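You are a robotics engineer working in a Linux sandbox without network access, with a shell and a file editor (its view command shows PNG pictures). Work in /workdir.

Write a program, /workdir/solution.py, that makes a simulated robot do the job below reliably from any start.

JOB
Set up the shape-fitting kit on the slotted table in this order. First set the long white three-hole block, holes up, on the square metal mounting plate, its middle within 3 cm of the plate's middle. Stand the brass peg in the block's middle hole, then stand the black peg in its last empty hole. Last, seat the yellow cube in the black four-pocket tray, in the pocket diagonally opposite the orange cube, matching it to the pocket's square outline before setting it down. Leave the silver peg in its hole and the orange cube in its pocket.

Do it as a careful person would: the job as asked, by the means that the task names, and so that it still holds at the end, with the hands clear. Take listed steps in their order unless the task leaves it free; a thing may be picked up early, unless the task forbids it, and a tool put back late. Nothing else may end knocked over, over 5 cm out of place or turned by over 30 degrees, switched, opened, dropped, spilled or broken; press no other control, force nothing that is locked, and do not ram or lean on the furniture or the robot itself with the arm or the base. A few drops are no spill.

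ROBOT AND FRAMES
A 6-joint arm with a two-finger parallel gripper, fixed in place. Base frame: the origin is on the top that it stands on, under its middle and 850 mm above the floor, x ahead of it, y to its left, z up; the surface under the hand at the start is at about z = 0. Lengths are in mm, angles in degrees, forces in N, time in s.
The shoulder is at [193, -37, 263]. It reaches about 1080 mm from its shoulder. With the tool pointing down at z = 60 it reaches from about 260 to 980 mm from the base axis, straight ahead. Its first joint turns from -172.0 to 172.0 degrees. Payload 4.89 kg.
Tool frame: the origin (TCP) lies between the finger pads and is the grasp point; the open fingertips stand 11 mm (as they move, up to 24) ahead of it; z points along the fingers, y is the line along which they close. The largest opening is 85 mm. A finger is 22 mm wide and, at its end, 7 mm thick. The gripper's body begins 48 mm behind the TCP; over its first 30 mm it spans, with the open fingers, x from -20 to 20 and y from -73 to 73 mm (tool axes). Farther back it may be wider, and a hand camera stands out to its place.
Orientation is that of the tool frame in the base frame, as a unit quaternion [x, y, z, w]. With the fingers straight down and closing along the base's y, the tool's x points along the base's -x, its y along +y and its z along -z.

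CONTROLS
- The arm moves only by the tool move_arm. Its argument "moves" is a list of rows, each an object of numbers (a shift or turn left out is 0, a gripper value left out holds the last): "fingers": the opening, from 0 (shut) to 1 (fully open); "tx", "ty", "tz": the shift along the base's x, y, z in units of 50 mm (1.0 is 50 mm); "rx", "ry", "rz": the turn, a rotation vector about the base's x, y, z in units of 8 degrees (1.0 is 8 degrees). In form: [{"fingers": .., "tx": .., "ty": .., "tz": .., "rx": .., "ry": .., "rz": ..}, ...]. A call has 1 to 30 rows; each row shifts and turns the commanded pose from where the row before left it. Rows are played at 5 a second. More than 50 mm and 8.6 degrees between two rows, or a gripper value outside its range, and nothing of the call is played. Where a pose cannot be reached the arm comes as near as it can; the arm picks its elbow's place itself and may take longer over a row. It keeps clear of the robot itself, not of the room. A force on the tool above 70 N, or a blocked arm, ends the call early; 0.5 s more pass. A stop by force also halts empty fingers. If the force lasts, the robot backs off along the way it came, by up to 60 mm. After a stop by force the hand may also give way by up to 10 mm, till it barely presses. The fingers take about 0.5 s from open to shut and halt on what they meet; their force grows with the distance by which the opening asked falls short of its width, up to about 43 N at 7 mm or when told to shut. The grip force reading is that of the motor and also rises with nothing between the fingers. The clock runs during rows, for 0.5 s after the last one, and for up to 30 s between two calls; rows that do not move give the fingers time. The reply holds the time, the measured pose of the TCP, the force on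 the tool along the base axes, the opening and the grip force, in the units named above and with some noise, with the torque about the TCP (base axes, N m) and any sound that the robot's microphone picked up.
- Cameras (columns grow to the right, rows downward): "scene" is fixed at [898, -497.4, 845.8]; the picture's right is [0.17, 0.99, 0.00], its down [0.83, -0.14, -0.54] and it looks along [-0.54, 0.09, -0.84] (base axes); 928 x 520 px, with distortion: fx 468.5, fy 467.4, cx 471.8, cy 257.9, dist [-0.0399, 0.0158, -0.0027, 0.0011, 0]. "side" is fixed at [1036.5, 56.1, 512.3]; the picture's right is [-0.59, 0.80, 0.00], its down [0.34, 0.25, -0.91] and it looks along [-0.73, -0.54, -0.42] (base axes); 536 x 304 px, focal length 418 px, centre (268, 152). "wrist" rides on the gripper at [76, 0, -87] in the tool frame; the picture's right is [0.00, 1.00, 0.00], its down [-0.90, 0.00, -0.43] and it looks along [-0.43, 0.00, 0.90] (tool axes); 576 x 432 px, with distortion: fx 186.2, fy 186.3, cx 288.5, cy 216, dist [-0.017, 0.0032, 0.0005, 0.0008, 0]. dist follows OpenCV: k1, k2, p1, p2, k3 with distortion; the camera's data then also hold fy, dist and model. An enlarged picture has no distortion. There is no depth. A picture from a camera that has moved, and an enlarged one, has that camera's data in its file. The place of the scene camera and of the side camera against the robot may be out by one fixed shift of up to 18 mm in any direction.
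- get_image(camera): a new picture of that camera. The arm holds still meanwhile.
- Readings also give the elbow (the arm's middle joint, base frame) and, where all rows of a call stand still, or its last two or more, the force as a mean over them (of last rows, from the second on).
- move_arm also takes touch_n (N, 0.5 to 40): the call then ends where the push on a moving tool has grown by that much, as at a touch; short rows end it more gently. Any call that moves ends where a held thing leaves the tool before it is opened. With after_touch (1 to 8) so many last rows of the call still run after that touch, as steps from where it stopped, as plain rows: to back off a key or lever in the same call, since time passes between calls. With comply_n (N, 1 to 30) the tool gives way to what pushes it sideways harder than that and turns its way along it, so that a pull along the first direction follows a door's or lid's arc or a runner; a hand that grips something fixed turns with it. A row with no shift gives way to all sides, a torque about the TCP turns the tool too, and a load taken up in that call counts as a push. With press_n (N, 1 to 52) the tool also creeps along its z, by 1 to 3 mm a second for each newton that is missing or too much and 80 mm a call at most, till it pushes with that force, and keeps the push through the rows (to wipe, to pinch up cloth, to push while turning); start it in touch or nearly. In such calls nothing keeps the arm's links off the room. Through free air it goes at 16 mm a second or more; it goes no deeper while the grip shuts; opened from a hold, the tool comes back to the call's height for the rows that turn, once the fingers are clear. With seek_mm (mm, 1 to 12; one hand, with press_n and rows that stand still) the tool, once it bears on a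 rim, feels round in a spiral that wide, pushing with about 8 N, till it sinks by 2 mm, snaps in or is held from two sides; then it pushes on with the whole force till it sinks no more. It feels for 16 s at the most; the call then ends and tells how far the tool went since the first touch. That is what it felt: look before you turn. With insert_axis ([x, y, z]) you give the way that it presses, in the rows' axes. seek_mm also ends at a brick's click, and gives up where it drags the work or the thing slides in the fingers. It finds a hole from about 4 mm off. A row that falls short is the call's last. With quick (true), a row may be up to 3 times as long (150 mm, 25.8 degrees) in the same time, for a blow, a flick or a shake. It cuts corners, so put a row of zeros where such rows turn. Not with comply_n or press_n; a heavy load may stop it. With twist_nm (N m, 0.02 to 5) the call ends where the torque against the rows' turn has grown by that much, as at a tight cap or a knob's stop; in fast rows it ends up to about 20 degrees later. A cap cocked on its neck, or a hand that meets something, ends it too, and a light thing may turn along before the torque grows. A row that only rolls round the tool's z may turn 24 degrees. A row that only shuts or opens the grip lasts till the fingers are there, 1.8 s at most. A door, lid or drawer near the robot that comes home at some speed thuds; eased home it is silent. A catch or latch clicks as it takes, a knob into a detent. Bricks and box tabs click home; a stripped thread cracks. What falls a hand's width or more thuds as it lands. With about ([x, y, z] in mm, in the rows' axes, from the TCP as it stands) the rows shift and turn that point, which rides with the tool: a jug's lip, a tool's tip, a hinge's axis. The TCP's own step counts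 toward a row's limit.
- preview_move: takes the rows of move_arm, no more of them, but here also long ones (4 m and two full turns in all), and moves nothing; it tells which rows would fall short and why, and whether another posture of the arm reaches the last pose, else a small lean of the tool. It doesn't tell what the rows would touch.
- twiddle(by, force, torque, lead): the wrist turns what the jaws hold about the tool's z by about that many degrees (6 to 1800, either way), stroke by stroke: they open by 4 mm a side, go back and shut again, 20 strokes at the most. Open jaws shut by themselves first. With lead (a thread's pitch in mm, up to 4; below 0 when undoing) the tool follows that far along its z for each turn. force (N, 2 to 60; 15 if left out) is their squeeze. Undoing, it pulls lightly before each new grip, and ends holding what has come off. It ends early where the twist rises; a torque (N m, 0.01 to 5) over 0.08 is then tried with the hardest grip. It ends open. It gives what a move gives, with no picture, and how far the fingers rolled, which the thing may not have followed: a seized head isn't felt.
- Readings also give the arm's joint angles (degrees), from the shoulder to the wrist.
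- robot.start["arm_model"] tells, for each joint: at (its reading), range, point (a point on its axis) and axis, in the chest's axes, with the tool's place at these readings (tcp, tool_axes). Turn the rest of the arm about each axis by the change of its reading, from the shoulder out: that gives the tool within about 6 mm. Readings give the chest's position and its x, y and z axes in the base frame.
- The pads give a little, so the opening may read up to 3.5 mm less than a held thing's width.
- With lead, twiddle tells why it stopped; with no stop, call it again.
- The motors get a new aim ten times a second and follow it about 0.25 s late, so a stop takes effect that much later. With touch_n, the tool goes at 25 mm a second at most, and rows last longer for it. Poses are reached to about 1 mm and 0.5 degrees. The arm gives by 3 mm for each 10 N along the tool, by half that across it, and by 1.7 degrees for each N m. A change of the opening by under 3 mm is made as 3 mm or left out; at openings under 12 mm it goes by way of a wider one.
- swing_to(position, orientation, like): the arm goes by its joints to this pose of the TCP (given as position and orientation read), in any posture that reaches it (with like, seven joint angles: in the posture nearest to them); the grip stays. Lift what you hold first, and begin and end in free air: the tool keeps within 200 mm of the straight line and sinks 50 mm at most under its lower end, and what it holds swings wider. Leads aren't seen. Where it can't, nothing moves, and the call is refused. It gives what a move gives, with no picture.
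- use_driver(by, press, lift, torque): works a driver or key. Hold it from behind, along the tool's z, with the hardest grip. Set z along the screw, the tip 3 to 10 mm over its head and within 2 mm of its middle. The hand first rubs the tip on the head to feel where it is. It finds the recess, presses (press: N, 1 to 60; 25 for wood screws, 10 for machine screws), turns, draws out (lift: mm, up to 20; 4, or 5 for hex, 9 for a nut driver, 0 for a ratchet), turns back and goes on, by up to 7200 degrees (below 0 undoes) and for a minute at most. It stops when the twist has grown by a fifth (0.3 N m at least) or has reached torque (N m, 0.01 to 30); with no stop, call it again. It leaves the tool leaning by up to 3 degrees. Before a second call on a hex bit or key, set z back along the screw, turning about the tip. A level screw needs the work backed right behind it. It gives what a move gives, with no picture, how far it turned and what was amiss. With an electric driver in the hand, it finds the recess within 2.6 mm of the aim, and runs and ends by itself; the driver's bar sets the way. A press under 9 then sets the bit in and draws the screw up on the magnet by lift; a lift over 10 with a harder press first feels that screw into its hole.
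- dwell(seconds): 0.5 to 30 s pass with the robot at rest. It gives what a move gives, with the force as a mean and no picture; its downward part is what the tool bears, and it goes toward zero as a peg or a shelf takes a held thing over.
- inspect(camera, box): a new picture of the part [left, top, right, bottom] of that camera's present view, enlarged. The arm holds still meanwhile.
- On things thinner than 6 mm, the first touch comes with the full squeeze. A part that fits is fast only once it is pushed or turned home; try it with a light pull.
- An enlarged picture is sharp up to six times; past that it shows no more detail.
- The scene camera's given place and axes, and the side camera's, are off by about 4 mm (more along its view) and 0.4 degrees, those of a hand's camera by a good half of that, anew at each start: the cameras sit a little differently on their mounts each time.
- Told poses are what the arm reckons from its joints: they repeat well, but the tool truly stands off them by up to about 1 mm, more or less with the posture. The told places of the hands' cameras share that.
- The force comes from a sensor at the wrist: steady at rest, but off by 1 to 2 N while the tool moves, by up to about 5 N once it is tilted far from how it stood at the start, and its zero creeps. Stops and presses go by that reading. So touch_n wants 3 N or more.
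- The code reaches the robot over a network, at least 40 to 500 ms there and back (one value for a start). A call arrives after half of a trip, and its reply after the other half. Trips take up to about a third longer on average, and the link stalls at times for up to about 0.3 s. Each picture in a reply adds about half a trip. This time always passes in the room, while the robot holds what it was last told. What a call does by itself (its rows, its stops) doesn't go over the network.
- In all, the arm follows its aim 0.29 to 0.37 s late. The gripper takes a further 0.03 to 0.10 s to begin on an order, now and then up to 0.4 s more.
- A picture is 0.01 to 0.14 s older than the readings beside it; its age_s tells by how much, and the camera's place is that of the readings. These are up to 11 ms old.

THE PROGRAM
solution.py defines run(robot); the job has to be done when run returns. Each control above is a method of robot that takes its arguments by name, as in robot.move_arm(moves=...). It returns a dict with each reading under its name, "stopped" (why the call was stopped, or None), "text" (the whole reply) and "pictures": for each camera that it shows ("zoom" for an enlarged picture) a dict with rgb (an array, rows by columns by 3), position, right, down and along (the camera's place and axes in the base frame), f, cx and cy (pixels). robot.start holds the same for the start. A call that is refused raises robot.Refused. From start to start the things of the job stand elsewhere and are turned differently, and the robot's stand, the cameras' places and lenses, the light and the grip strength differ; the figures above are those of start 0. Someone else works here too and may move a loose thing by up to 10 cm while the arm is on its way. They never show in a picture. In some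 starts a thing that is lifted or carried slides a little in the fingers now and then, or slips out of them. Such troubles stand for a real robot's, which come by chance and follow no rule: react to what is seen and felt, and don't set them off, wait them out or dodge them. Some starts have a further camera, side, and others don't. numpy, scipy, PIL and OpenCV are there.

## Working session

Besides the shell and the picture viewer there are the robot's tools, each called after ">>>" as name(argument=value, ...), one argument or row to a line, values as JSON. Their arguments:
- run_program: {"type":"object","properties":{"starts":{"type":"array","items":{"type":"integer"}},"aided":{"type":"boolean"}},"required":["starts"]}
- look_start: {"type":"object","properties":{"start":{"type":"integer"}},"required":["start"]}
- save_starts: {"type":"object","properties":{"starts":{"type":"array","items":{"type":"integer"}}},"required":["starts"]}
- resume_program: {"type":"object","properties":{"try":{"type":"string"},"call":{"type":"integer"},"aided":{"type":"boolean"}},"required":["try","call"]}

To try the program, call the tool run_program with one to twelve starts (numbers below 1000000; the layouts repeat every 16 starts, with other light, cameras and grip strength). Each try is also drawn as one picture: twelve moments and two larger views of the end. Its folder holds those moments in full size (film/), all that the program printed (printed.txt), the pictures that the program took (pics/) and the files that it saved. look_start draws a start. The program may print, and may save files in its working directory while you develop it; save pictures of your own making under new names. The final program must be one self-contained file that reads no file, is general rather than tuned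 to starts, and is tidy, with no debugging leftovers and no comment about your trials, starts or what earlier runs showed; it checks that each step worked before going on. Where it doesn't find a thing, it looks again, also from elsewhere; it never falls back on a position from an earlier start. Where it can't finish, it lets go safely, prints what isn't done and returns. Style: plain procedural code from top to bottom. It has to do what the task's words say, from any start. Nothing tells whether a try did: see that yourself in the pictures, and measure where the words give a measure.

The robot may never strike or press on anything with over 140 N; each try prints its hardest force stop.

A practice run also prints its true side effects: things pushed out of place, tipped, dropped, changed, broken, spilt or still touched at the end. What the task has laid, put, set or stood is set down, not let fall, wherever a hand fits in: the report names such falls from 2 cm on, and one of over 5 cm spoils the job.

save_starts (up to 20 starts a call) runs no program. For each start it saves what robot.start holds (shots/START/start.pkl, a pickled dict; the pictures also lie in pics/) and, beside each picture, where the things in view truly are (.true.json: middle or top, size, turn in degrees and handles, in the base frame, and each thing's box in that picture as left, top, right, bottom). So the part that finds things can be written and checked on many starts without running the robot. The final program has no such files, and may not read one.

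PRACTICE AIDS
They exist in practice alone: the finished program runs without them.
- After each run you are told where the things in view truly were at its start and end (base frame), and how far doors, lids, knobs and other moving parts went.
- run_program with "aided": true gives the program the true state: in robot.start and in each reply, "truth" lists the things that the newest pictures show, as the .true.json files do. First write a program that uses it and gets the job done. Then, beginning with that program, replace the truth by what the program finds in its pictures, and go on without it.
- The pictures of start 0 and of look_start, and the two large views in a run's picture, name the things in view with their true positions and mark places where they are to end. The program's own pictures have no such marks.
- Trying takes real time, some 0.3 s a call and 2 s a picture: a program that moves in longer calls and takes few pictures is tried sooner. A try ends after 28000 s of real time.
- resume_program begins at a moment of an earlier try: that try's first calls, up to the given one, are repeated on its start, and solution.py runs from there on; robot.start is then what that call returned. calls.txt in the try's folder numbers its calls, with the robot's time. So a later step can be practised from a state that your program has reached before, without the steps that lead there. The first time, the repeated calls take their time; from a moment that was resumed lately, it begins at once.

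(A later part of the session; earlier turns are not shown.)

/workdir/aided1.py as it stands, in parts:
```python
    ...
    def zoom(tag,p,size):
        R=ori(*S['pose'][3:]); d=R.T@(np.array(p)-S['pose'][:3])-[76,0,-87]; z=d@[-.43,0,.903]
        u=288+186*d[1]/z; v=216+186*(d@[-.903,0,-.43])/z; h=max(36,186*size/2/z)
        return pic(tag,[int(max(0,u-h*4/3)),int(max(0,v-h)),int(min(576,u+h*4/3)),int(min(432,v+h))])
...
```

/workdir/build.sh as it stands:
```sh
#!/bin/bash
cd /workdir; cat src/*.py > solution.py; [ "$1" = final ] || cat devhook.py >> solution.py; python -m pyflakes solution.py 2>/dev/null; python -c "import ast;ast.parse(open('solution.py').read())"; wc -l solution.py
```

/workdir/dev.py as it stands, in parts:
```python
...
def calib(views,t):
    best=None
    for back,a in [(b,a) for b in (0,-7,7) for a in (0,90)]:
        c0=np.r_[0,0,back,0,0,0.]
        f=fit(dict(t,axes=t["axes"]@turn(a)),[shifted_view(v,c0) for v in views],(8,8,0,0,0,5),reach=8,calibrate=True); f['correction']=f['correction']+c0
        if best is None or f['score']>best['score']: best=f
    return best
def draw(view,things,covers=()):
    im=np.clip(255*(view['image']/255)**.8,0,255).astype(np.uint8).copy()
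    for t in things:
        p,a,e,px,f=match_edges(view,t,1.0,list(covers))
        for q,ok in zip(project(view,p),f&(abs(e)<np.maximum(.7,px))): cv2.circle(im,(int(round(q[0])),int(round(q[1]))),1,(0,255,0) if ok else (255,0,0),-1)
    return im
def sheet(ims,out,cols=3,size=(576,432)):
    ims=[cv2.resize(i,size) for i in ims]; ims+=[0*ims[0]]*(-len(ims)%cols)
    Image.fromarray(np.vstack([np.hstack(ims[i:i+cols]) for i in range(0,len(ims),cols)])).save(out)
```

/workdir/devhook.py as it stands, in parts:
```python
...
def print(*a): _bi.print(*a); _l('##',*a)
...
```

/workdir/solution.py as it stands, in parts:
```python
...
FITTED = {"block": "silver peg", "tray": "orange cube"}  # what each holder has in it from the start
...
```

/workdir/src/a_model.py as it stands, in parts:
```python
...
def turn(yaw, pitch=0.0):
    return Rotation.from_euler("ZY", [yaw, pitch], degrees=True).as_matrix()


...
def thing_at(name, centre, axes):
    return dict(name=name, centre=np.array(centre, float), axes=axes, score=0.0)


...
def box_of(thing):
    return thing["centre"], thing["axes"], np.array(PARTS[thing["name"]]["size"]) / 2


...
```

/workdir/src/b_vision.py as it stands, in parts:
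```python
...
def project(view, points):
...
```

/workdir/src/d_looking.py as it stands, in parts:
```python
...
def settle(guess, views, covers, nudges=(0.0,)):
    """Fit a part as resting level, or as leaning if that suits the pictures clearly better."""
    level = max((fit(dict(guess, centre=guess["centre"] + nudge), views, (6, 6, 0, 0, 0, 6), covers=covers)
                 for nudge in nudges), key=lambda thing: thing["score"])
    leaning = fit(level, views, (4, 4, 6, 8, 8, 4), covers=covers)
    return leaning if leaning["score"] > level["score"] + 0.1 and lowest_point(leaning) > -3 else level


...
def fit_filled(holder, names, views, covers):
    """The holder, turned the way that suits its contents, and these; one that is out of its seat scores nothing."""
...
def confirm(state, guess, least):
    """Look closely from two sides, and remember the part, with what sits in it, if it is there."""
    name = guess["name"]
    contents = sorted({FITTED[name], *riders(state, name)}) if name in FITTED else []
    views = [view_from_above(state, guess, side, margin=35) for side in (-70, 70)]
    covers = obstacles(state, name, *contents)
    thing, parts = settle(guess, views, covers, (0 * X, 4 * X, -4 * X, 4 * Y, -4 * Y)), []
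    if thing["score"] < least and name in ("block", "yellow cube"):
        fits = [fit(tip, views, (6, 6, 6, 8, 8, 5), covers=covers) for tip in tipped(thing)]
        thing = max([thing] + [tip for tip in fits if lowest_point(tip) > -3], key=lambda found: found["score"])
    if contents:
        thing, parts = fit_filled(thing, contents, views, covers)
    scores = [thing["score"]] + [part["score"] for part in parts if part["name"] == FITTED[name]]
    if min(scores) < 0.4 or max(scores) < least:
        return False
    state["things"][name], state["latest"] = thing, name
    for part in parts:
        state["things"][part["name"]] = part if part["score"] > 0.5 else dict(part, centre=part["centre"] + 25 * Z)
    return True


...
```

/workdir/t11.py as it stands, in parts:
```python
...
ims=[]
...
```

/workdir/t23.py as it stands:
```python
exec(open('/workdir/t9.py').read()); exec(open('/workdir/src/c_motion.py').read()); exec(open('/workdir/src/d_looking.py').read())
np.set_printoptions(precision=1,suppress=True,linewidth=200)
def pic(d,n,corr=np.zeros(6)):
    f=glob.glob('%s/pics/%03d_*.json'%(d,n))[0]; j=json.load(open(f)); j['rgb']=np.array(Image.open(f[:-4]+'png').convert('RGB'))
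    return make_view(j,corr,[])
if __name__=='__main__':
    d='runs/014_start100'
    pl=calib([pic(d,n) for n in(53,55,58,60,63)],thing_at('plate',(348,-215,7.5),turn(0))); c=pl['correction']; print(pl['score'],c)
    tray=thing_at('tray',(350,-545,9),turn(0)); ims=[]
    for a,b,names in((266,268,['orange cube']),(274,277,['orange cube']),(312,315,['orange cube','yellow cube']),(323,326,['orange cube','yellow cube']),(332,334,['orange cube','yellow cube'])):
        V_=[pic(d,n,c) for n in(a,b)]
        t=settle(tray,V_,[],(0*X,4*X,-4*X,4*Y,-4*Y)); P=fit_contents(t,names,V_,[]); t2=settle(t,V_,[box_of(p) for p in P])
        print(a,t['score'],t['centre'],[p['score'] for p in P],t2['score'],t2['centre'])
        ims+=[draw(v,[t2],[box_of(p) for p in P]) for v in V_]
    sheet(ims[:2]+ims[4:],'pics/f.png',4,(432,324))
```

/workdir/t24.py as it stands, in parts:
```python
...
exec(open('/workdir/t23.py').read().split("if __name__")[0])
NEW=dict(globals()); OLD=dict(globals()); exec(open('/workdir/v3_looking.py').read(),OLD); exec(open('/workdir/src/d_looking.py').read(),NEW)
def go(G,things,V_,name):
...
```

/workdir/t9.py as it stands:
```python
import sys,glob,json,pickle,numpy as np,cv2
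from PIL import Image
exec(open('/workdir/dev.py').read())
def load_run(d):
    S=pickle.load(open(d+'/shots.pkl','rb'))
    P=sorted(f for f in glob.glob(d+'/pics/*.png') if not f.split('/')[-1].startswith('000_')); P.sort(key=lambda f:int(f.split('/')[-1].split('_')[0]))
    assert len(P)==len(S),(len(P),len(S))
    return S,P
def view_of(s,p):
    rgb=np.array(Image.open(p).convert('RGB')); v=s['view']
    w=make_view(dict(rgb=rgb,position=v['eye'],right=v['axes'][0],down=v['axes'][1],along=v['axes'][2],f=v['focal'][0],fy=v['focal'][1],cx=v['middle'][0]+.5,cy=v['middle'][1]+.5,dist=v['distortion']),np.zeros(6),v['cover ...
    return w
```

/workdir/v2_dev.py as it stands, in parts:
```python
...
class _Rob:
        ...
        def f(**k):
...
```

```bash
cd /workdir && cat > t25.py <<'E'
exec(open('/workdir/t23.py').read().split("if __name__")[0])
d='runs/014_start100'; c=calib([pic(d,n) for n in(53,55,58,60,63)],thing_at('plate',(348,-215,7.5),turn(0)))['correction']
tray=thing_at('tray',(350,-545,9),turn(0)); ims=[]
for (a,b),names in (((296,298),['orange cube']),((332,334),['orange cube','yellow cube'])):
    V_=[pic(d,n,c) for n in(a,b)]
    t,P=fit_filled(settle(tray,V_,[]),names,V_,[]); print(t['score'],t['centre'],[(p['score'],p['centre']) for p in P])
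    for v in V_:
        im=draw(v,[t],[box_of(p) for p in P]); im=draw(dict(v),P,[box_of(t)]) if 0 else im
        q=project(v,t['centre']).astype(int); ims.append(im[max(q[1]-150,0):q[1]+150,max(q[0]-190,0):q[0]+190])
sheet(ims,'pics/f.png',2,(760,600))
E
OMP_NUM_THREADS=1 python t25.py
```

```text
0.5569620253164557 [ 349.5 -545.8    9. ] [(np.float64(0.0), array([ 319.3, -574.7,   29. ]))]
0.5259773949838983 [ 351.4 -543.9    9. ] [(np.float64(0.6735537190082644), array([ 321.2, -573.5,   29. ])), (np.float64(0.8962264150943396), array([ 380.6, -515.1,   29. ]))]
```

View /workdir/pics/f.png

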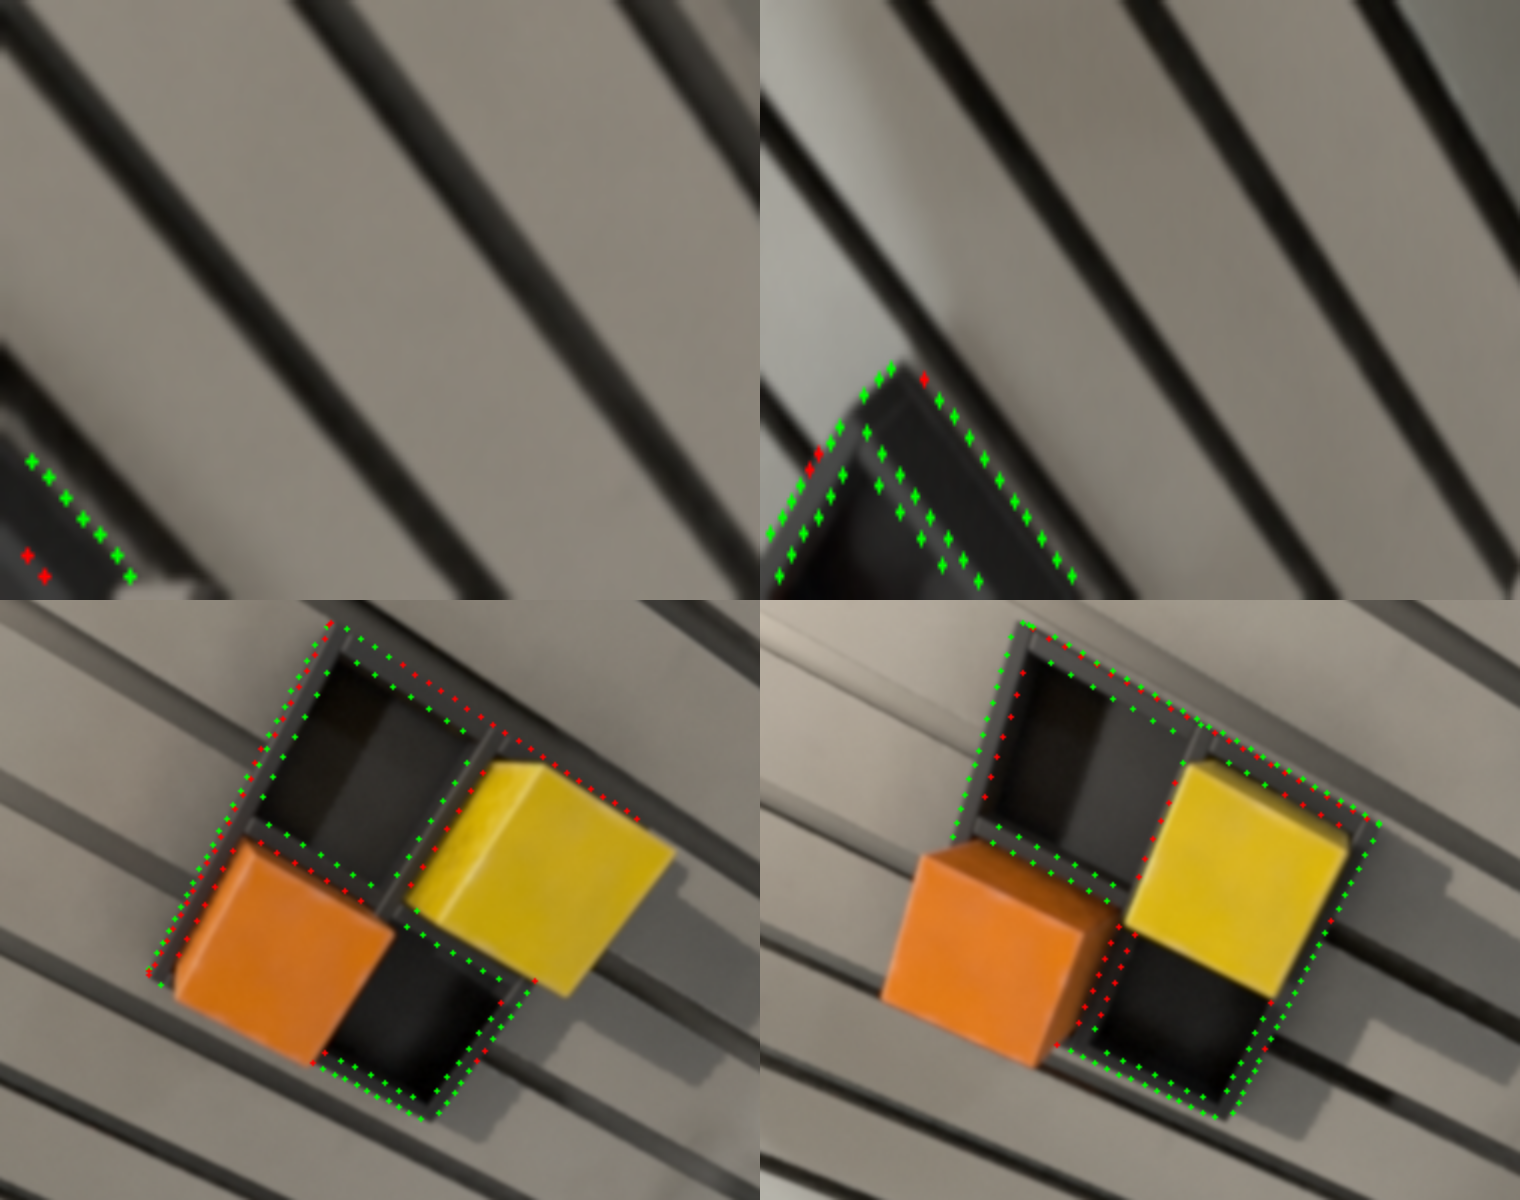

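```bash
cd /workdir && python - <<'E'
p='src/d_looking.py'; s=open(p).read()
a='''    scores = [thing["score"]] + [part["score"] for part in parts if part["name"] == FITTED[name]]
    if min(scores) < 0.4 or max(scores) < least:
'''
b='''    scores = {part["name"]: part["score"] for part in [thing] + parts}
    if min(scores[name], scores[FITTED.get(name, name)]) < 0.4 or max(scores.values()) < least:
'''
assert a in s; open(p,'w').write(s.replace(a,b))
E
./build.sh final; awk 'length>120' solution.py; OMP_NUM_THREADS=1 python t24.py 100
```

```text
1156 solution.py
False 0.0 [ 350. -545.    9.] [('or', 0.0), ('ye', 0.0)]
True 0.53 [ 351.4 -543.9    9. ] [('or', 0.67), ('ye', 0.9)]
```

>>> run_program(
  starts=[112,113,114,115,116,217,218,219,220,221,222,223],
  aided=false,
)

```text
start 112: the program ran to its end; ended at 324 s after 178 calls; force stops 0; side effects: none; picture: runs/015_start112/film.png
truly, at the start (base frame, mm): peg block middle [278.0, -364.0, 15.0], turned 90.0 degrees; mounting plate top [215.0, -551.0, 15.0], turned 90.0 degrees; brass peg middle [325.0, -200.0, 30.0], turned 90.0 degrees; peg block's middle hole top [278.0, -364.0, 5.0], turned 90.0 degrees; plastic peg middle [653.0, -449.0, 30.0], turned -37.0 degrees; peg block's right hole top [278.0, -319.0, 5.0], turned 90.0 degrees; yellow cube middle [724.0, -532.0, 25.0], turned -13.0 degrees; pallet's back right pocket top [516.0, -520.0, 4.0], turned 90.0 degrees; aluminium peg middle [278.0, -409.0, 35.0], turned 90.0 degrees; red cube middle [202.0, -824.0, 25.0], turned 68.0 degrees
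truly, at the end (base frame, mm): peg block middle [214.0, -552.0, 30.0], turned 90.0 degrees; mounting plate top [215.0, -551.0, 15.0], turned 90.0 degrees; brass peg middle [215.0, -552.0, 50.0], turned 61.0 degrees; peg block's middle hole top [214.0, -552.0, 20.0], turned 90.0 degrees; plastic peg middle [214.0, -507.0, 50.0], turned -81.0 degrees; peg block's right hole top [214.0, -507.0, 20.0], turned 90.0 degrees; yellow cube middle [515.0, -520.0, 29.0], turned -90.0 degrees; pallet's back right pocket top [516.0, -520.0, 4.0], turned 90.0 degrees; aluminium peg middle [215.0, -597.0, 50.0], turned 90.0 degrees; red cube middle [202.0, -824.0, 25.0], turned 68.0 degrees; cube pallet middle [545.0, -550.0, 9.0], turned 90.0 degrees; orange cube middle [575.0, -579.0, 29.0], turned 90.0 degrees
truly, parts that move: feeder power switch turns from -12 (shut) to 12 (open) degrees: -12 at the start, -12 to -12 on the way, -12 at the end; hopper lid turns from 0 (shut) to 110 (open) degrees: -0 at the start, -0 to -0 on the way, -0 at the end; emergency stop button slides from 0 (shut) to 5 (open) mm: 0 at the start, 0 to 0 on the way, 0 at the end
The block is in place.
The brass peg is in place.
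The black peg is in place.
The yellow cube is in place.
The kit is set up.

start 113: the program ran to its end; ended at 455 s after 204 calls; force stops 0; side effects: none; picture: runs/015_start113/film.png
truly, at the start (base frame, mm): peg block middle [437.0, -161.0, 15.0], turned 90.0 degrees; mounting plate top [215.0, -551.0, 15.0], turned 90.0 degrees; brass peg middle [325.0, -200.0, 30.0], turned 90.0 degrees; peg block's middle hole top [437.0, -161.0, 5.0], turned 90.0 degrees; plastic peg middle [558.0, -310.0, 30.0], turned -71.0 degrees; peg block's right hole top [437.0, -116.0, 5.0], turned 90.0 degrees; yellow cube middle [651.0, -635.0, 25.0], turned -2.0 degrees; pallet's back right pocket top [516.0, -520.0, 4.0], turned 90.0 degrees; hopper lid middle [653.0, -171.0, 148.0], turned to -0.0 degrees (shut 0.0, open 110.0); socket screw middle [645.0, -147.0, 104.0], turned 125.0 degrees; socket screw middle [610.0, -176.0, 104.0], turned 173.0 degrees; feeder power switch middle [571.0, -191.0, 115.0], turned to -12.0 degrees (shut -12.0, open 12.0); feeder cord middle [555.0, -70.0, 14.0]; feeder plug middle [702.0, -60.0, 29.0], turned 90.0 degrees; socket screw middle [654.0, -201.0, 104.0], turned 95.0 degrees; screw feeder middle [670.0, -171.0, 75.0], turned 90.0 degrees
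truly, at the end (base frame, mm): peg block middle [215.0, -552.0, 30.0], turned 90.0 degrees; mounting plate top [215.0, -551.0, 15.0], turned 90.0 degrees; brass peg middle [215.0, -552.0, 50.0], turned 61.0 degrees; peg block's middle hole top [215.0, -552.0, 20.0], turned 90.0 degrees; plastic peg middle [216.0, -508.0, 50.0], turned 116.0 degrees; peg block's right hole top [215.0, -507.0, 20.0], turned 90.0 degrees; yellow cube middle [516.0, -520.0, 29.0], turned -90.0 degrees; pallet's back right pocket top [516.0, -520.0, 4.0], turned 90.0 degrees; aluminium peg middle [215.0, -597.0, 50.0], turned 89.0 degrees; cube pallet middle [545.0, -550.0, 9.0], turned 90.0 degrees; red cube middle [202.0, -824.0, 25.0], turned 68.0 degrees; orange cube middle [575.0, -579.0, 29.0], turned 90.0 degrees
truly, parts that move: hopper lid turns from 0 (shut) to 110 (open) degrees: -0 at the start, -0 to -0 on the way, -0 at the end; feeder power switch turns from -12 (shut) to 12 (open) degrees: -12 at the start, -12 to -12 on the way, -12 at the end; emergency stop button slides from 0 (shut) to 5 (open) mm: 0 at the start, 0 to 0 on the way, 0 at the end
Trouble: the block slipped out of the fingers.
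The block is in place.
The brass peg is in place.
The black peg is in place.
The yellow cube is in place.
The kit is set up.

start 114: the program ran to its end; ended at 362 s after 183 calls; force stops 0; side effects: none; picture: runs/015_start114/film.png
truly, at the start (base frame, mm): peg block middle [309.0, -425.0, 15.0], turned 0.0 degrees; mounting plate top [248.0, -215.0, 15.0], turned 0.0 degrees; brass peg middle [600.0, -325.0, 30.0], turned 0.0 degrees; peg block's middle hole top [309.0, -425.0, 5.0], turned 0.0 degrees; plastic peg middle [448.0, -649.0, 30.0], turned -3.0 degrees; peg block's right hole top [354.0, -425.0, 5.0], turned 0.0 degrees; yellow cube middle [101.0, -863.0, 25.0], turned -156.0 degrees; pallet's back right pocket top [279.0, -516.0, 4.0], turned 0.0 degrees; aluminium peg middle [264.0, -425.0, 35.0], turned 0.0 degrees; cube pallet middle [250.0, -545.0, 9.0], turned 0.0 degrees; feeder power switch middle [608.0, -571.0, 115.0], turned to -12.0 degrees (shut -12.0, open 12.0); orange cube middle [220.0, -575.0, 29.0], turned 0.0 degrees
truly, at the end (base frame, mm): peg block middle [248.0, -214.0, 30.0], turned 0.0 degrees; mounting plate top [248.0, -215.0, 15.0], turned 0.0 degrees; brass peg middle [248.0, -214.0, 50.0], turned -135.0 degrees; peg block's middle hole top [248.0, -214.0, 20.0], turned 0.0 degrees; plastic peg middle [293.0, -214.0, 50.0], turned -154.0 degrees; peg block's right hole top [293.0, -214.0, 20.0], turned 0.0 degrees; yellow cube middle [279.0, -516.0, 29.0], turned 180.0 degrees; pallet's back right pocket top [280.0, -516.0, 4.0], turned 0.0 degrees; aluminium peg middle [203.0, -213.0, 50.0], turned 0.0 degrees; red cube middle [-24.0, -202.0, 25.0], turned -22.0 degrees
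truly, parts that move: feeder power switch turns from -12 (shut) to 12 (open) degrees: -12 at the start, -12 to -12 on the way, -12 at the end; hopper lid turns from 0 (shut) to 110 (open) degrees: -0 at the start, -0 to -0 on the way, -0 at the end; pendant power button slides from 0 (shut) to 2 (open) mm: -0 at the start, -0 to -0 on the way, -0 at the end; emergency stop button slides from 0 (shut) to 5 (open) mm: 0 at the start, 0 to 0 on the way, 0 at the end
The block is in place.
The brass peg is in place.
The black peg is in place.
The yellow cube is in place.
The kit is set up.

start 115: the program ran to its end; ended at 489 s after 270 calls; force stops 0; side effects: none; picture: runs/015_start115/film.png
truly, at the start (base frame, mm): peg block middle [586.0, 99.0, 15.0], turned 135.0 degrees; mounting plate top [542.0, -238.0, 15.0], turned 135.0 degrees; brass peg middle [371.0, 88.0, 30.0], turned 135.0 degrees; peg block's middle hole top [586.0, 99.0, 5.0], turned 135.0 degrees; plastic peg middle [486.0, 139.0, 30.0], turned -107.0 degrees; peg block's right hole top [555.0, 131.0, 5.0], turned 135.0 degrees; yellow cube middle [1033.0, -114.0, 25.0], turned -159.0 degrees; pallet's back right pocket top [733.0, -4.0, 4.0], turned 135.0 degrees; aluminium peg middle [618.0, 68.0, 35.0], turned 135.0 degrees; feeder power switch middle [539.0, 268.0, 115.0], turned to -12.0 degrees (shut -12.0, open 12.0); cube pallet middle [774.0, -4.0, 9.0], turned 135.0 degrees; orange cube middle [816.0, -4.0, 29.0], turned 135.0 degrees; hopper lid middle [583.0, 340.0, 148.0], turned to -0.0 degrees (shut 0.0, open 110.0); socket screw middle [605.0, 320.0, 104.0], turned 140.0 degrees; socket screw middle [560.0, 352.0, 104.0], turned 170.0 degrees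; screw feeder middle [595.0, 353.0, 75.0], turned 135.0 degrees
truly, at the end (base frame, mm): peg block middle [541.0, -237.0, 30.0], turned 135.0 degrees; mounting plate top [542.0, -238.0, 15.0], turned 135.0 degrees; brass peg middle [542.0, -237.0, 50.0], turned 108.0 degrees; peg block's middle hole top [541.0, -237.0, 20.0], turned 135.0 degrees; plastic peg middle [509.0, -206.0, 50.0], turned -146.0 degrees; peg block's right hole top [510.0, -205.0, 20.0], turned 135.0 degrees; yellow cube middle [733.0, -3.0, 29.0], turned -45.0 degrees; pallet's back right pocket top [733.0, -4.0, 4.0], turned 135.0 degrees; aluminium peg middle [573.0, -269.0, 50.0], turned 135.0 degrees; cube pallet middle [774.0, -4.0, 9.0], turned 135.0 degrees; orange cube middle [816.0, -4.0, 29.0], turned 135.0 degrees; red cube middle [725.0, -440.0, 25.0], turned 113.0 degrees
truly, parts that move: feeder power switch turns from -12 (shut) to 12 (open) degrees: -12 at the start, -12 to -12 on the way, -12 at the end; hopper lid turns from 0 (shut) to 110 (open) degrees: -0 at the start, -0 to -0 on the way, -0 at the end; emergency stop button slides from 0 (shut) to 5 (open) mm: 0 at the start, 0 to 0 on the way, 0 at the end; pendant power button slides from 0 (shut) to 2 (open) mm: -0 at the start, -0 to -0 on the way, -0 at the end
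The block is in place.
Trouble: the brass peg slipped out of the fingers.
The brass peg is in place.
Trouble: the black peg slipped out of the fingers.
Trouble: the black peg slipped out of the fingers.
The black peg is in place.
The yellow cube is in place.
The kit is set up.

start 116: the program ran to its end; ended at 865 s after 353 calls; force stops 0; side effects: aluminium peg tipped; aluminium peg was pushed out of place; aluminium peg was dropped, not set down; picture: runs/015_start116/film.png
truly, at the start (base frame, mm): peg block middle [541.0, -150.0, 15.0], turned 0.0 degrees; mounting plate top [348.0, -215.0, 15.0], turned 0.0 degrees; brass peg middle [700.0, -325.0, 30.0], turned 0.0 degrees; peg block's middle hole top [541.0, -150.0, 5.0], turned 0.0 degrees; plastic peg middle [758.0, -439.0, 30.0], turned -18.0 degrees; peg block's right hole top [586.0, -150.0, 5.0], turned 0.0 degrees; yellow cube middle [77.0, -714.0, 25.0], turned 23.0 degrees; pallet's back right pocket top [379.0, -516.0, 4.0], turned 0.0 degrees; aluminium peg middle [496.0, -150.0, 35.0], turned 0.0 degrees; red cube middle [76.0, -202.0, 25.0], turned -22.0 degrees; cube pallet middle [350.0, -545.0, 9.0], turned 0.0 degrees; orange cube middle [320.0, -575.0, 29.0], turned 0.0 degrees; blue cube middle [-24.0, -196.0, 25.0], turned 12.0 degrees
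truly, at the end (base frame, mm): peg block middle [495.0, -180.0, 24.0], turned 16.0 degrees; mounting plate top [348.0, -215.0, 15.0], turned 0.0 degrees; brass peg middle [700.0, -325.0, 30.0], turned 0.0 degrees; peg block's middle hole top [494.0, -180.0, 14.0], turned 16.0 degrees; plastic peg middle [758.0, -439.0, 30.0], turned -18.0 degrees; peg block's right hole top [537.0, -168.0, 9.0], turned 16.0 degrees; yellow cube middle [77.0, -714.0, 25.0], turned 23.0 degrees; pallet's back right pocket top [379.0, -516.0, 4.0], turned 0.0 degrees; emergency stop button middle [25.0, -953.0, 60.0], slid to 0.0 (shut 0.0, open 5.0); pendant power button middle [73.0, -950.0, 44.0], slid to -0.0 (shut 0.0, open 2.0); teach pendant middle [46.0, -1038.0, 14.0], turned 0.0 degrees; blue cube middle [51.0, -575.0, 25.0], turned 3.0 degrees
truly, parts that move: feeder power switch turns from -12 (shut) to 12 (open) degrees: -12 at the start, -12 to -12 on the way, -12 at the end; hopper lid turns from 0 (shut) to 110 (open) degrees: -0 at the start, -0 to -0 on the way, -0 at the end; emergency stop button slides from 0 (shut) to 5 (open) mm: 0 at the start, 0 to 0 on the way, 0 at the end; pendant power button slides from 0 (shut) to 2 (open) mm: -0 at the start, -0 to -0 on the way, -0 at the end
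Trouble: the block slipped out of the fingers.
Trouble: the block was not found.
Trouble: the block was not found.
Trouble: the block was not found.
Not done: block, brass peg, black peg, yellow cube.

start 217: the program ran to its end; ended at 354 s after 177 calls; force stops 0; side effects: none; picture: runs/015_start217/film.png
truly, at the start (base frame, mm): peg block middle [463.0, -171.0, 15.0], turned 0.0 degrees; mounting plate top [248.0, -215.0, 15.0], turned 0.0 degrees; brass peg middle [600.0, -325.0, 30.0], turned 0.0 degrees; peg block's middle hole top [463.0, -171.0, 5.0], turned 0.0 degrees; plastic peg middle [653.0, -459.0, 30.0], turned 74.0 degrees; peg block's right hole top [508.0, -171.0, 5.0], turned 0.0 degrees; yellow cube middle [68.0, -861.0, 25.0], turned -138.0 degrees; pallet's back right pocket top [279.0, -516.0, 4.0], turned 0.0 degrees; orange cube middle [220.0, -575.0, 29.0], turned 0.0 degrees; cube pallet middle [250.0, -545.0, 9.0], turned 0.0 degrees; blue cube middle [-49.0, -575.0, 25.0], turned 3.0 degrees; feeder power switch middle [608.0, -571.0, 115.0], turned to -12.0 degrees (shut -12.0, open 12.0); socket screw middle [599.0, -654.0, 104.0], turned 5.0 degrees; drilled aluminium bar middle [246.0, -829.0, 6.0], turned 0.0 degrees; hopper lid middle [628.0, -653.0, 148.0], turned to -0.0 degrees (shut 0.0, open 110.0); socket screw middle [624.0, -610.0, 104.0], turned 83.0 degrees
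truly, at the end (base frame, mm): peg block middle [249.0, -215.0, 30.0], turned 0.0 degrees; mounting plate top [248.0, -215.0, 15.0], turned 0.0 degrees; brass peg middle [249.0, -216.0, 50.0], turned -134.0 degrees; peg block's middle hole top [249.0, -215.0, 20.0], turned 0.0 degrees; plastic peg middle [294.0, -215.0, 50.0], turned -45.0 degrees; peg block's right hole top [294.0, -215.0, 20.0], turned 0.0 degrees; yellow cube middle [280.0, -516.0, 29.0], turned -90.0 degrees; pallet's back right pocket top [279.0, -516.0, 4.0], turned 0.0 degrees; aluminium peg middle [204.0, -216.0, 50.0], turned 0.0 degrees; red cube middle [-24.0, -202.0, 25.0], turned -22.0 degrees
truly, parts that move: feeder power switch turns from -12 (shut) to 12 (open) degrees: -12 at the start, -12 to -12 on the way, -12 at the end; hopper lid turns from 0 (shut) to 110 (open) degrees: -0 at the start, -0 to -0 on the way, -0 at the end; pendant power button slides from 0 (shut) to 2 (open) mm: -0 at the start, -0 to -0 on the way, -0 at the end; emergency stop button slides from 0 (shut) to 5 (open) mm: 0 at the start, 0 to 0 on the way, 0 at the end
The block is in place.
The brass peg is in place.
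The black peg is in place.
The yellow cube is in place.
The kit is set up.

start 218: the program ran to its end; ended at 407 s after 184 calls; force stops 0; side effects: none; picture: runs/015_start218/film.png
truly, at the start (base frame, mm): peg block middle [804.0, 171.0, 15.0], turned 45.0 degrees; mounting plate top [398.0, 95.0, 15.0], turned 45.0 degrees; brass peg middle [725.0, 265.0, 30.0], turned 45.0 degrees; peg block's middle hole top [804.0, 171.0, 5.0], turned 45.0 degrees; plastic peg middle [958.0, -107.0, 30.0], turned -1.0 degrees; peg block's right hole top [836.0, 202.0, 5.0], turned 45.0 degrees; yellow cube middle [518.0, -562.0, 25.0], turned 6.0 degrees; pallet's back right pocket top [633.0, -96.0, 4.0], turned 45.0 degrees; blue cube middle [442.0, -370.0, 25.0], turned 48.0 degrees; orange cube middle [633.0, -180.0, 29.0], turned 45.0 degrees; cube pallet middle [633.0, -138.0, 9.0], turned 45.0 degrees; drilled aluminium bar middle [831.0, -342.0, 6.0], turned 45.0 degrees; pendant power button middle [724.0, -620.0, 44.0], slid to -0.0 (shut 0.0, open 2.0); emergency stop button middle [692.0, -656.0, 60.0], slid to 0.0 (shut 0.0, open 5.0)
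truly, at the end (base frame, mm): peg block middle [398.0, 95.0, 30.0], turned 46.0 degrees; mounting plate top [398.0, 95.0, 15.0], turned 45.0 degrees; brass peg middle [398.0, 94.0, 50.0], turned -104.0 degrees; peg block's middle hole top [398.0, 95.0, 20.0], turned 46.0 degrees; plastic peg middle [430.0, 126.0, 50.0], turned -75.0 degrees; peg block's right hole top [430.0, 127.0, 20.0], turned 46.0 degrees; yellow cube middle [633.0, -97.0, 29.0], turned 45.0 degrees; pallet's back right pocket top [633.0, -96.0, 4.0], turned 45.0 degrees; aluminium peg middle [367.0, 62.0, 50.0], turned 46.0 degrees; red cube middle [196.0, -89.0, 25.0], turned 23.0 degrees
truly, parts that move: pendant power button slides from 0 (shut) to 2 (open) mm: -0 at the start, -0 to -0 on the way, -0 at the end; emergency stop button slides from 0 (shut) to 5 (open) mm: 0 at the start, 0 to 0 on the way, 0 at the end; feeder power switch turns from -12 (shut) to 12 (open) degrees: -12 at the start, -12 to -12 on the way, -12 at the end; hopper lid turns from 0 (shut) to 110 (open) degrees: -0 at the start, -0 to -0 on the way, -0 at the end
The block is in place.
The brass peg is in place.
The black peg is in place.
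The yellow cube is in place.
The kit is set up.

start 219: the program ran to its end; ended at 355 s after 176 calls; force stops 0; side effects: none; picture: runs/015_start219/film.png
truly, at the start (base frame, mm): peg block middle [229.0, -272.0, 15.0], turned 90.0 degrees; mounting plate top [215.0, -551.0, 15.0], turned 90.0 degrees; brass peg middle [325.0, -200.0, 30.0], turned 90.0 degrees; peg block's middle hole top [229.0, -272.0, 5.0], turned 90.0 degrees; plastic peg middle [308.0, -326.0, 30.0], turned 179.0 degrees; peg block's right hole top [229.0, -227.0, 5.0], turned 90.0 degrees; yellow cube middle [604.0, -753.0, 25.0], turned 93.0 degrees; pallet's back right pocket top [516.0, -520.0, 4.0], turned 90.0 degrees; aluminium peg middle [229.0, -317.0, 35.0], turned 90.0 degrees; cube pallet middle [545.0, -550.0, 9.0], turned 90.0 degrees; red cube middle [202.0, -824.0, 25.0], turned 68.0 degrees; orange cube middle [575.0, -579.0, 29.0], turned 90.0 degrees
truly, at the end (base frame, mm): peg block middle [213.0, -552.0, 30.0], turned 90.0 degrees; mounting plate top [215.0, -551.0, 15.0], turned 90.0 degrees; brass peg middle [213.0, -551.0, 50.0], turned 61.0 degrees; peg block's middle hole top [213.0, -552.0, 20.0], turned 90.0 degrees; plastic peg middle [213.0, -508.0, 50.0], turned 165.0 degrees; peg block's right hole top [213.0, -507.0, 20.0], turned 90.0 degrees; yellow cube middle [516.0, -520.0, 29.0], turned 90.0 degrees; pallet's back right pocket top [516.0, -520.0, 4.0], turned 90.0 degrees; aluminium peg middle [213.0, -597.0, 50.0], turned 90.0 degrees; red cube middle [202.0, -824.0, 25.0], turned 68.0 degrees; cube pallet middle [545.0, -550.0, 9.0], turned 90.0 degrees; orange cube middle [575.0, -579.0, 29.0], turned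 90.0 degrees
truly, parts that move: feeder power switch turns from -12 (shut) to 12 (open) degrees: -12 at the start, -12 to -12 on the way, -12 at the end; hopper lid turns from 0 (shut) to 110 (open) degrees: -0 at the start, -0 to -0 on the way, -0 at the end; emergency stop button slides from 0 (shut) to 5 (open) mm: 0 at the start, 0 to 0 on the way, 0 at the end
The block is in place.
The brass peg is in place.
The black peg is in place.
The yellow cube is in place.
The kit is set up.

start 220: the program ran to its end; ended at 335 s after 185 calls; force stops 0; side effects: none; picture: runs/015_start220/film.png
truly, at the start (base frame, mm): peg block middle [558.0, -348.0, 15.0], turned 0.0 degrees; mounting plate top [348.0, -215.0, 15.0], turned 0.0 degrees; brass peg middle [700.0, -325.0, 30.0], turned 0.0 degrees; peg block's middle hole top [558.0, -348.0, 5.0], turned 0.0 degrees; plastic peg middle [485.0, -597.0, 30.0], turned -159.0 degrees; peg block's right hole top [603.0, -348.0, 5.0], turned 0.0 degrees; yellow cube middle [62.0, -663.0, 25.0], turned 75.0 degrees; pallet's back right pocket top [379.0, -516.0, 4.0], turned 0.0 degrees; orange cube middle [320.0, -575.0, 29.0], turned 0.0 degrees; cube pallet middle [350.0, -545.0, 9.0], turned 0.0 degrees; aluminium peg middle [513.0, -348.0, 35.0], turned 0.0 degrees; blue cube middle [51.0, -575.0, 25.0], turned 3.0 degrees; red cube middle [76.0, -202.0, 25.0], turned -22.0 degrees
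truly, at the end (base frame, mm): peg block middle [349.0, -214.0, 30.0], turned 0.0 degrees; mounting plate top [348.0, -215.0, 15.0], turned 0.0 degrees; brass peg middle [349.0, -213.0, 50.0], turned -135.0 degrees; peg block's middle hole top [349.0, -214.0, 20.0], turned 0.0 degrees; plastic peg middle [394.0, -215.0, 50.0], turned 81.0 degrees; peg block's right hole top [394.0, -214.0, 20.0], turned 0.0 degrees; yellow cube middle [380.0, -516.0, 29.0], turned 90.0 degrees; pallet's back right pocket top [379.0, -516.0, 4.0], turned 0.0 degrees; aluminium peg middle [304.0, -214.0, 50.0], turned 0.0 degrees; red cube middle [76.0, -202.0, 25.0], turned -22.0 degrees
truly, parts that move: feeder power switch turns from -12 (shut) to 12 (open) degrees: -12 at the start, -12 to -12 on the way, -12 at the end; hopper lid turns from 0 (shut) to 110 (open) degrees: -0 at the start, -0 to -0 on the way, -0 at the end; emergency stop button slides from 0 (shut) to 5 (open) mm: 0 at the start, 0 to 0 on the way, 0 at the end; pendant power button slides from 0 (shut) to 2 (open) mm: -0 at the start, -0 to -0 on the way, -0 at the end; upper table drawer slides from 0 (shut) to 360 (open) mm: 0 at the start, 0 to 0 on the way, 0 at the end
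The block is in place.
The brass peg is in place.
The black peg is in place.
The yellow cube is in place.
The kit is set up.

start 221: the program ran to its end; ended at 365 s after 185 calls; force stops 0; side effects: none; picture: runs/015_start221/film.png
truly, at the start (base frame, mm): peg block middle [433.0, -145.0, 15.0], turned 90.0 degrees; mounting plate top [215.0, -501.0, 15.0], turned 90.0 degrees; brass peg middle [325.0, -150.0, 30.0], turned 90.0 degrees; peg block's middle hole top [433.0, -145.0, 5.0], turned 90.0 degrees; plastic peg middle [497.0, -175.0, 30.0], turned -127.0 degrees; peg block's right hole top [433.0, -100.0, 5.0], turned 90.0 degrees; yellow cube middle [710.0, -569.0, 25.0], turned -135.0 degrees; pallet's back right pocket top [516.0, -470.0, 4.0], turned 90.0 degrees; hopper lid middle [653.0, -121.0, 148.0], turned to -0.0 degrees (shut 0.0, open 110.0); socket screw middle [645.0, -97.0, 104.0], turned 125.0 degrees; socket screw middle [610.0, -126.0, 104.0], turned 173.0 degrees; feeder plug middle [702.0, -10.0, 29.0], turned 90.0 degrees; feeder cord middle [555.0, -20.0, 14.0]; feeder power switch middle [571.0, -141.0, 115.0], turned to -12.0 degrees (shut -12.0, open 12.0); socket screw middle [654.0, -151.0, 104.0], turned 95.0 degrees; screw feeder middle [670.0, -121.0, 75.0], turned 90.0 degrees
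truly, at the end (base frame, mm): peg block middle [216.0, -501.0, 30.0], turned 90.0 degrees; mounting plate top [215.0, -501.0, 15.0], turned 90.0 degrees; brass peg middle [216.0, -501.0, 50.0], turned 61.0 degrees; peg block's middle hole top [216.0, -501.0, 20.0], turned 90.0 degrees; plastic peg middle [215.0, -457.0, 50.0], turned 142.0 degrees; peg block's right hole top [216.0, -456.0, 20.0], turned 90.0 degrees; yellow cube middle [516.0, -471.0, 29.0], turned -180.0 degrees; pallet's back right pocket top [516.0, -470.0, 4.0], turned 90.0 degrees; aluminium peg middle [216.0, -546.0, 50.0], turned 90.0 degrees; cube pallet middle [545.0, -500.0, 9.0], turned 90.0 degrees; red cube middle [202.0, -774.0, 25.0], turned 68.0 degrees; orange cube middle [575.0, -529.0, 29.0], turned 90.0 degrees
truly, parts that move: hopper lid turns from 0 (shut) to 110 (open) degrees: -0 at the start, -0 to -0 on the way, -0 at the end; feeder power switch turns from -12 (shut) to 12 (open) degrees: -12 at the start, -12 to -12 on the way, -12 at the end; emergency stop button slides from 0 (shut) to 5 (open) mm: 0 at the start, 0 to 0 on the way, 0 at the end; upper table drawer slides from 0 (shut) to 360 (open) mm: 0 at the start, 0 to 0 on the way, 0 at the end
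The block is in place.
The brass peg is in place.
The black peg is in place.
The yellow cube is in place.
The kit is set up.

start 222: the program ran to its end; ended at 360 s after 186 calls; force stops 0; side effects: none; picture: runs/015_start222/film.png
truly, at the start (base frame, mm): peg block middle [350.0, -391.0, 15.0], turned 90.0 degrees; mounting plate top [215.0, -551.0, 15.0], turned 90.0 degrees; brass peg middle [325.0, -200.0, 30.0], turned 90.0 degrees; peg block's middle hole top [350.0, -391.0, 5.0], turned 90.0 degrees; plastic peg middle [508.0, -193.0, 30.0], turned -125.0 degrees; peg block's right hole top [350.0, -346.0, 5.0], turned 90.0 degrees; yellow cube middle [471.0, -650.0, 25.0], turned 90.0 degrees; pallet's back right pocket top [516.0, -520.0, 4.0], turned 90.0 degrees; feeder power switch middle [571.0, -191.0, 115.0], turned to -12.0 degrees (shut -12.0, open 12.0); hopper lid middle [653.0, -171.0, 148.0], turned to -0.0 degrees (shut 0.0, open 110.0); socket screw middle [610.0, -176.0, 104.0], turned 173.0 degrees; socket screw middle [645.0, -147.0, 104.0], turned 125.0 degrees; socket screw middle [654.0, -201.0, 104.0], turned 95.0 degrees; feeder cord middle [555.0, -70.0, 14.0]; screw feeder middle [670.0, -171.0, 75.0], turned 90.0 degrees; feeder plug middle [702.0, -60.0, 29.0], turned 90.0 degrees
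truly, at the end (base frame, mm): peg block middle [215.0, -552.0, 30.0], turned 90.0 degrees; mounting plate top [215.0, -551.0, 15.0], turned 90.0 degrees; brass peg middle [215.0, -552.0, 50.0], turned 60.0 degrees; peg block's middle hole top [215.0, -552.0, 20.0], turned 90.0 degrees; plastic peg middle [214.0, -508.0, 50.0], turned 145.0 degrees; peg block's right hole top [215.0, -507.0, 20.0], turned 90.0 degrees; yellow cube middle [515.0, -520.0, 29.0], turned 90.0 degrees; pallet's back right pocket top [516.0, -520.0, 4.0], turned 90.0 degrees; aluminium peg middle [214.0, -597.0, 50.0], turned 90.0 degrees; cube pallet middle [545.0, -550.0, 9.0], turned 90.0 degrees; red cube middle [202.0, -824.0, 25.0], turned 68.0 degrees; orange cube middle [575.0, -579.0, 29.0], turned 90.0 degrees
truly, parts that move: feeder power switch turns from -12 (shut) to 12 (open) degrees: -12 at the start, -12 to -12 on the way, -12 at the end; hopper lid turns from 0 (shut) to 110 (open) degrees: -0 at the start, -0 to -0 on the way, -0 at the end
The block is in place.
The brass peg is in place.
The black peg is in place.
The yellow cube is in place.
The kit is set up.

start 223: the program ran to its end; ended at 335 s after 184 calls; force stops 0; side effects: none; picture: runs/015_start223/film.png
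truly, at the start (base frame, mm): peg block middle [383.0, -506.0, 15.0], turned 90.0 degrees; mounting plate top [215.0, -552.0, 15.0], turned 90.0 degrees; brass peg middle [325.0, -200.0, 30.0], turned 90.0 degrees; peg block's middle hole top [383.0, -506.0, 5.0], turned 90.0 degrees; plastic peg middle [494.0, -411.0, 30.0], turned -47.0 degrees; peg block's right hole top [383.0, -461.0, 5.0], turned 90.0 degrees; yellow cube middle [715.0, -573.0, 25.0], turned -80.0 degrees; pallet's back right pocket top [516.0, -521.0, 4.0], turned 90.0 degrees; feeder power switch middle [571.0, -192.0, 115.0], turned to -12.0 degrees (shut -12.0, open 12.0); hopper lid middle [653.0, -172.0, 148.0], turned to -0.0 degrees (shut 0.0, open 110.0); socket screw middle [654.0, -201.0, 104.0], turned 95.0 degrees; socket screw middle [645.0, -147.0, 104.0], turned 125.0 degrees; aluminium peg middle [383.0, -551.0, 35.0], turned 90.0 degrees; screw feeder middle [670.0, -172.0, 75.0], turned 90.0 degrees; feeder cord middle [555.0, -70.0, 14.0]; cube pallet middle [545.0, -550.0, 9.0], turned 90.0 degrees
truly, at the end (base frame, mm): peg block middle [216.0, -551.0, 30.0], turned 90.0 degrees; mounting plate top [215.0, -552.0, 15.0], turned 90.0 degrees; brass peg middle [217.0, -551.0, 50.0], turned 61.0 degrees; peg block's middle hole top [216.0, -551.0, 20.0], turned 90.0 degrees; plastic peg middle [216.0, -506.0, 50.0], turned -77.0 degrees; peg block's right hole top [216.0, -506.0, 20.0], turned 90.0 degrees; yellow cube middle [515.0, -520.0, 29.0], turned -89.0 degrees; pallet's back right pocket top [515.0, -521.0, 4.0], turned 90.0 degrees; aluminium peg middle [216.0, -596.0, 50.0], turned 90.0 degrees; cube pallet middle [545.0, -550.0, 9.0], turned 90.0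 degrees; red cube middle [202.0, -824.0, 25.0], turned 68.0 degrees; orange cube middle [574.0, -580.0, 29.0], turned 90.0 degrees
truly, parts that move: feeder power switch turns from -12 (shut) to 12 (open) degrees: -12 at the start, -12 to -12 on the way, -12 at the end; hopper lid turns from 0 (shut) to 110 (open) degrees: -0 at the start, -0 to -0 on the way, -0 at the end; pendant power button slides from 0 (shut) to 2 (open) mm: -0 at the start, -0 to -0 on the way, -0 at the end
The block is in place.
The brass peg is in place.
The black peg is in place.
The yellow cube is in place.
The kit is set up.
```

```bash
cd /workdir && cp solution.py good_v1.py && cp -r src src_v1 && sed -n 76,100p runs/015_start116/calls.txt | tr '\n' ';'; ls runs/015_start116/pics/*.png | sed 's/.*\///' | sed -n 28,46p | tr '\n' ' '; python - <<'E'
import glob,numpy as np
from PIL import Image
F=sorted(glob.glob('/workdir/runs/015_start116/pics/*zoom.png'))[8:16]
print([f[-12:] for f in F])
I=[np.array(Image.open(f).convert('RGB').resize((432,324))) for f in F]
Image.fromarray(np.vstack([np.hstack(I[:4]),np.hstack(I[4:])])).save('/workdir/pics/f.png')
E
```

```text
76 202.3 s move_arm;77 202.6 s inspect;78 205.6 s move_arm;79 205.9 s inspect;80 208.7 s move_arm;81 209.1 s inspect;82 216.5 s move_arm;83 216.9 s inspect;84 219.6 s move_arm;85 220.2 s inspect;86 223.9 s move_arm;87 224.3 s inspect;88 227.1 s move_arm;89 227.4 s inspect;90 232.1 s move_arm;91 232.5 s inspect;92 235.2 s move_arm;93 235.6 s inspect;94 243.3 s move_arm;95 243.7 s get_image;96 246.6 s move_arm;97 247.0 s get_image;98 249.9 s move_arm;99 250.3 s get_image;100 253.2 s move_arm;063_zoom.png 066_zoom.png 068_zoom.png 074_zoom.png 077_zoom.png 081_zoom.png 088_zoom.png 090_zoom.png 093_zoom.png 095_zoom.png 097_zoom.png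 099_zoom.png 102_zoom.png 104_zoom.png 106_zoom.png 108_zoom.png 111_zoom.png 113_zoom.png 115_wrist.png ['077_zoom.png', '081_zoom.png', '088_zoom.png', '090_zoom.png', '093_zoom.png', '095_zoom.png', '097_zoom.png', '099_zoom.png']
```

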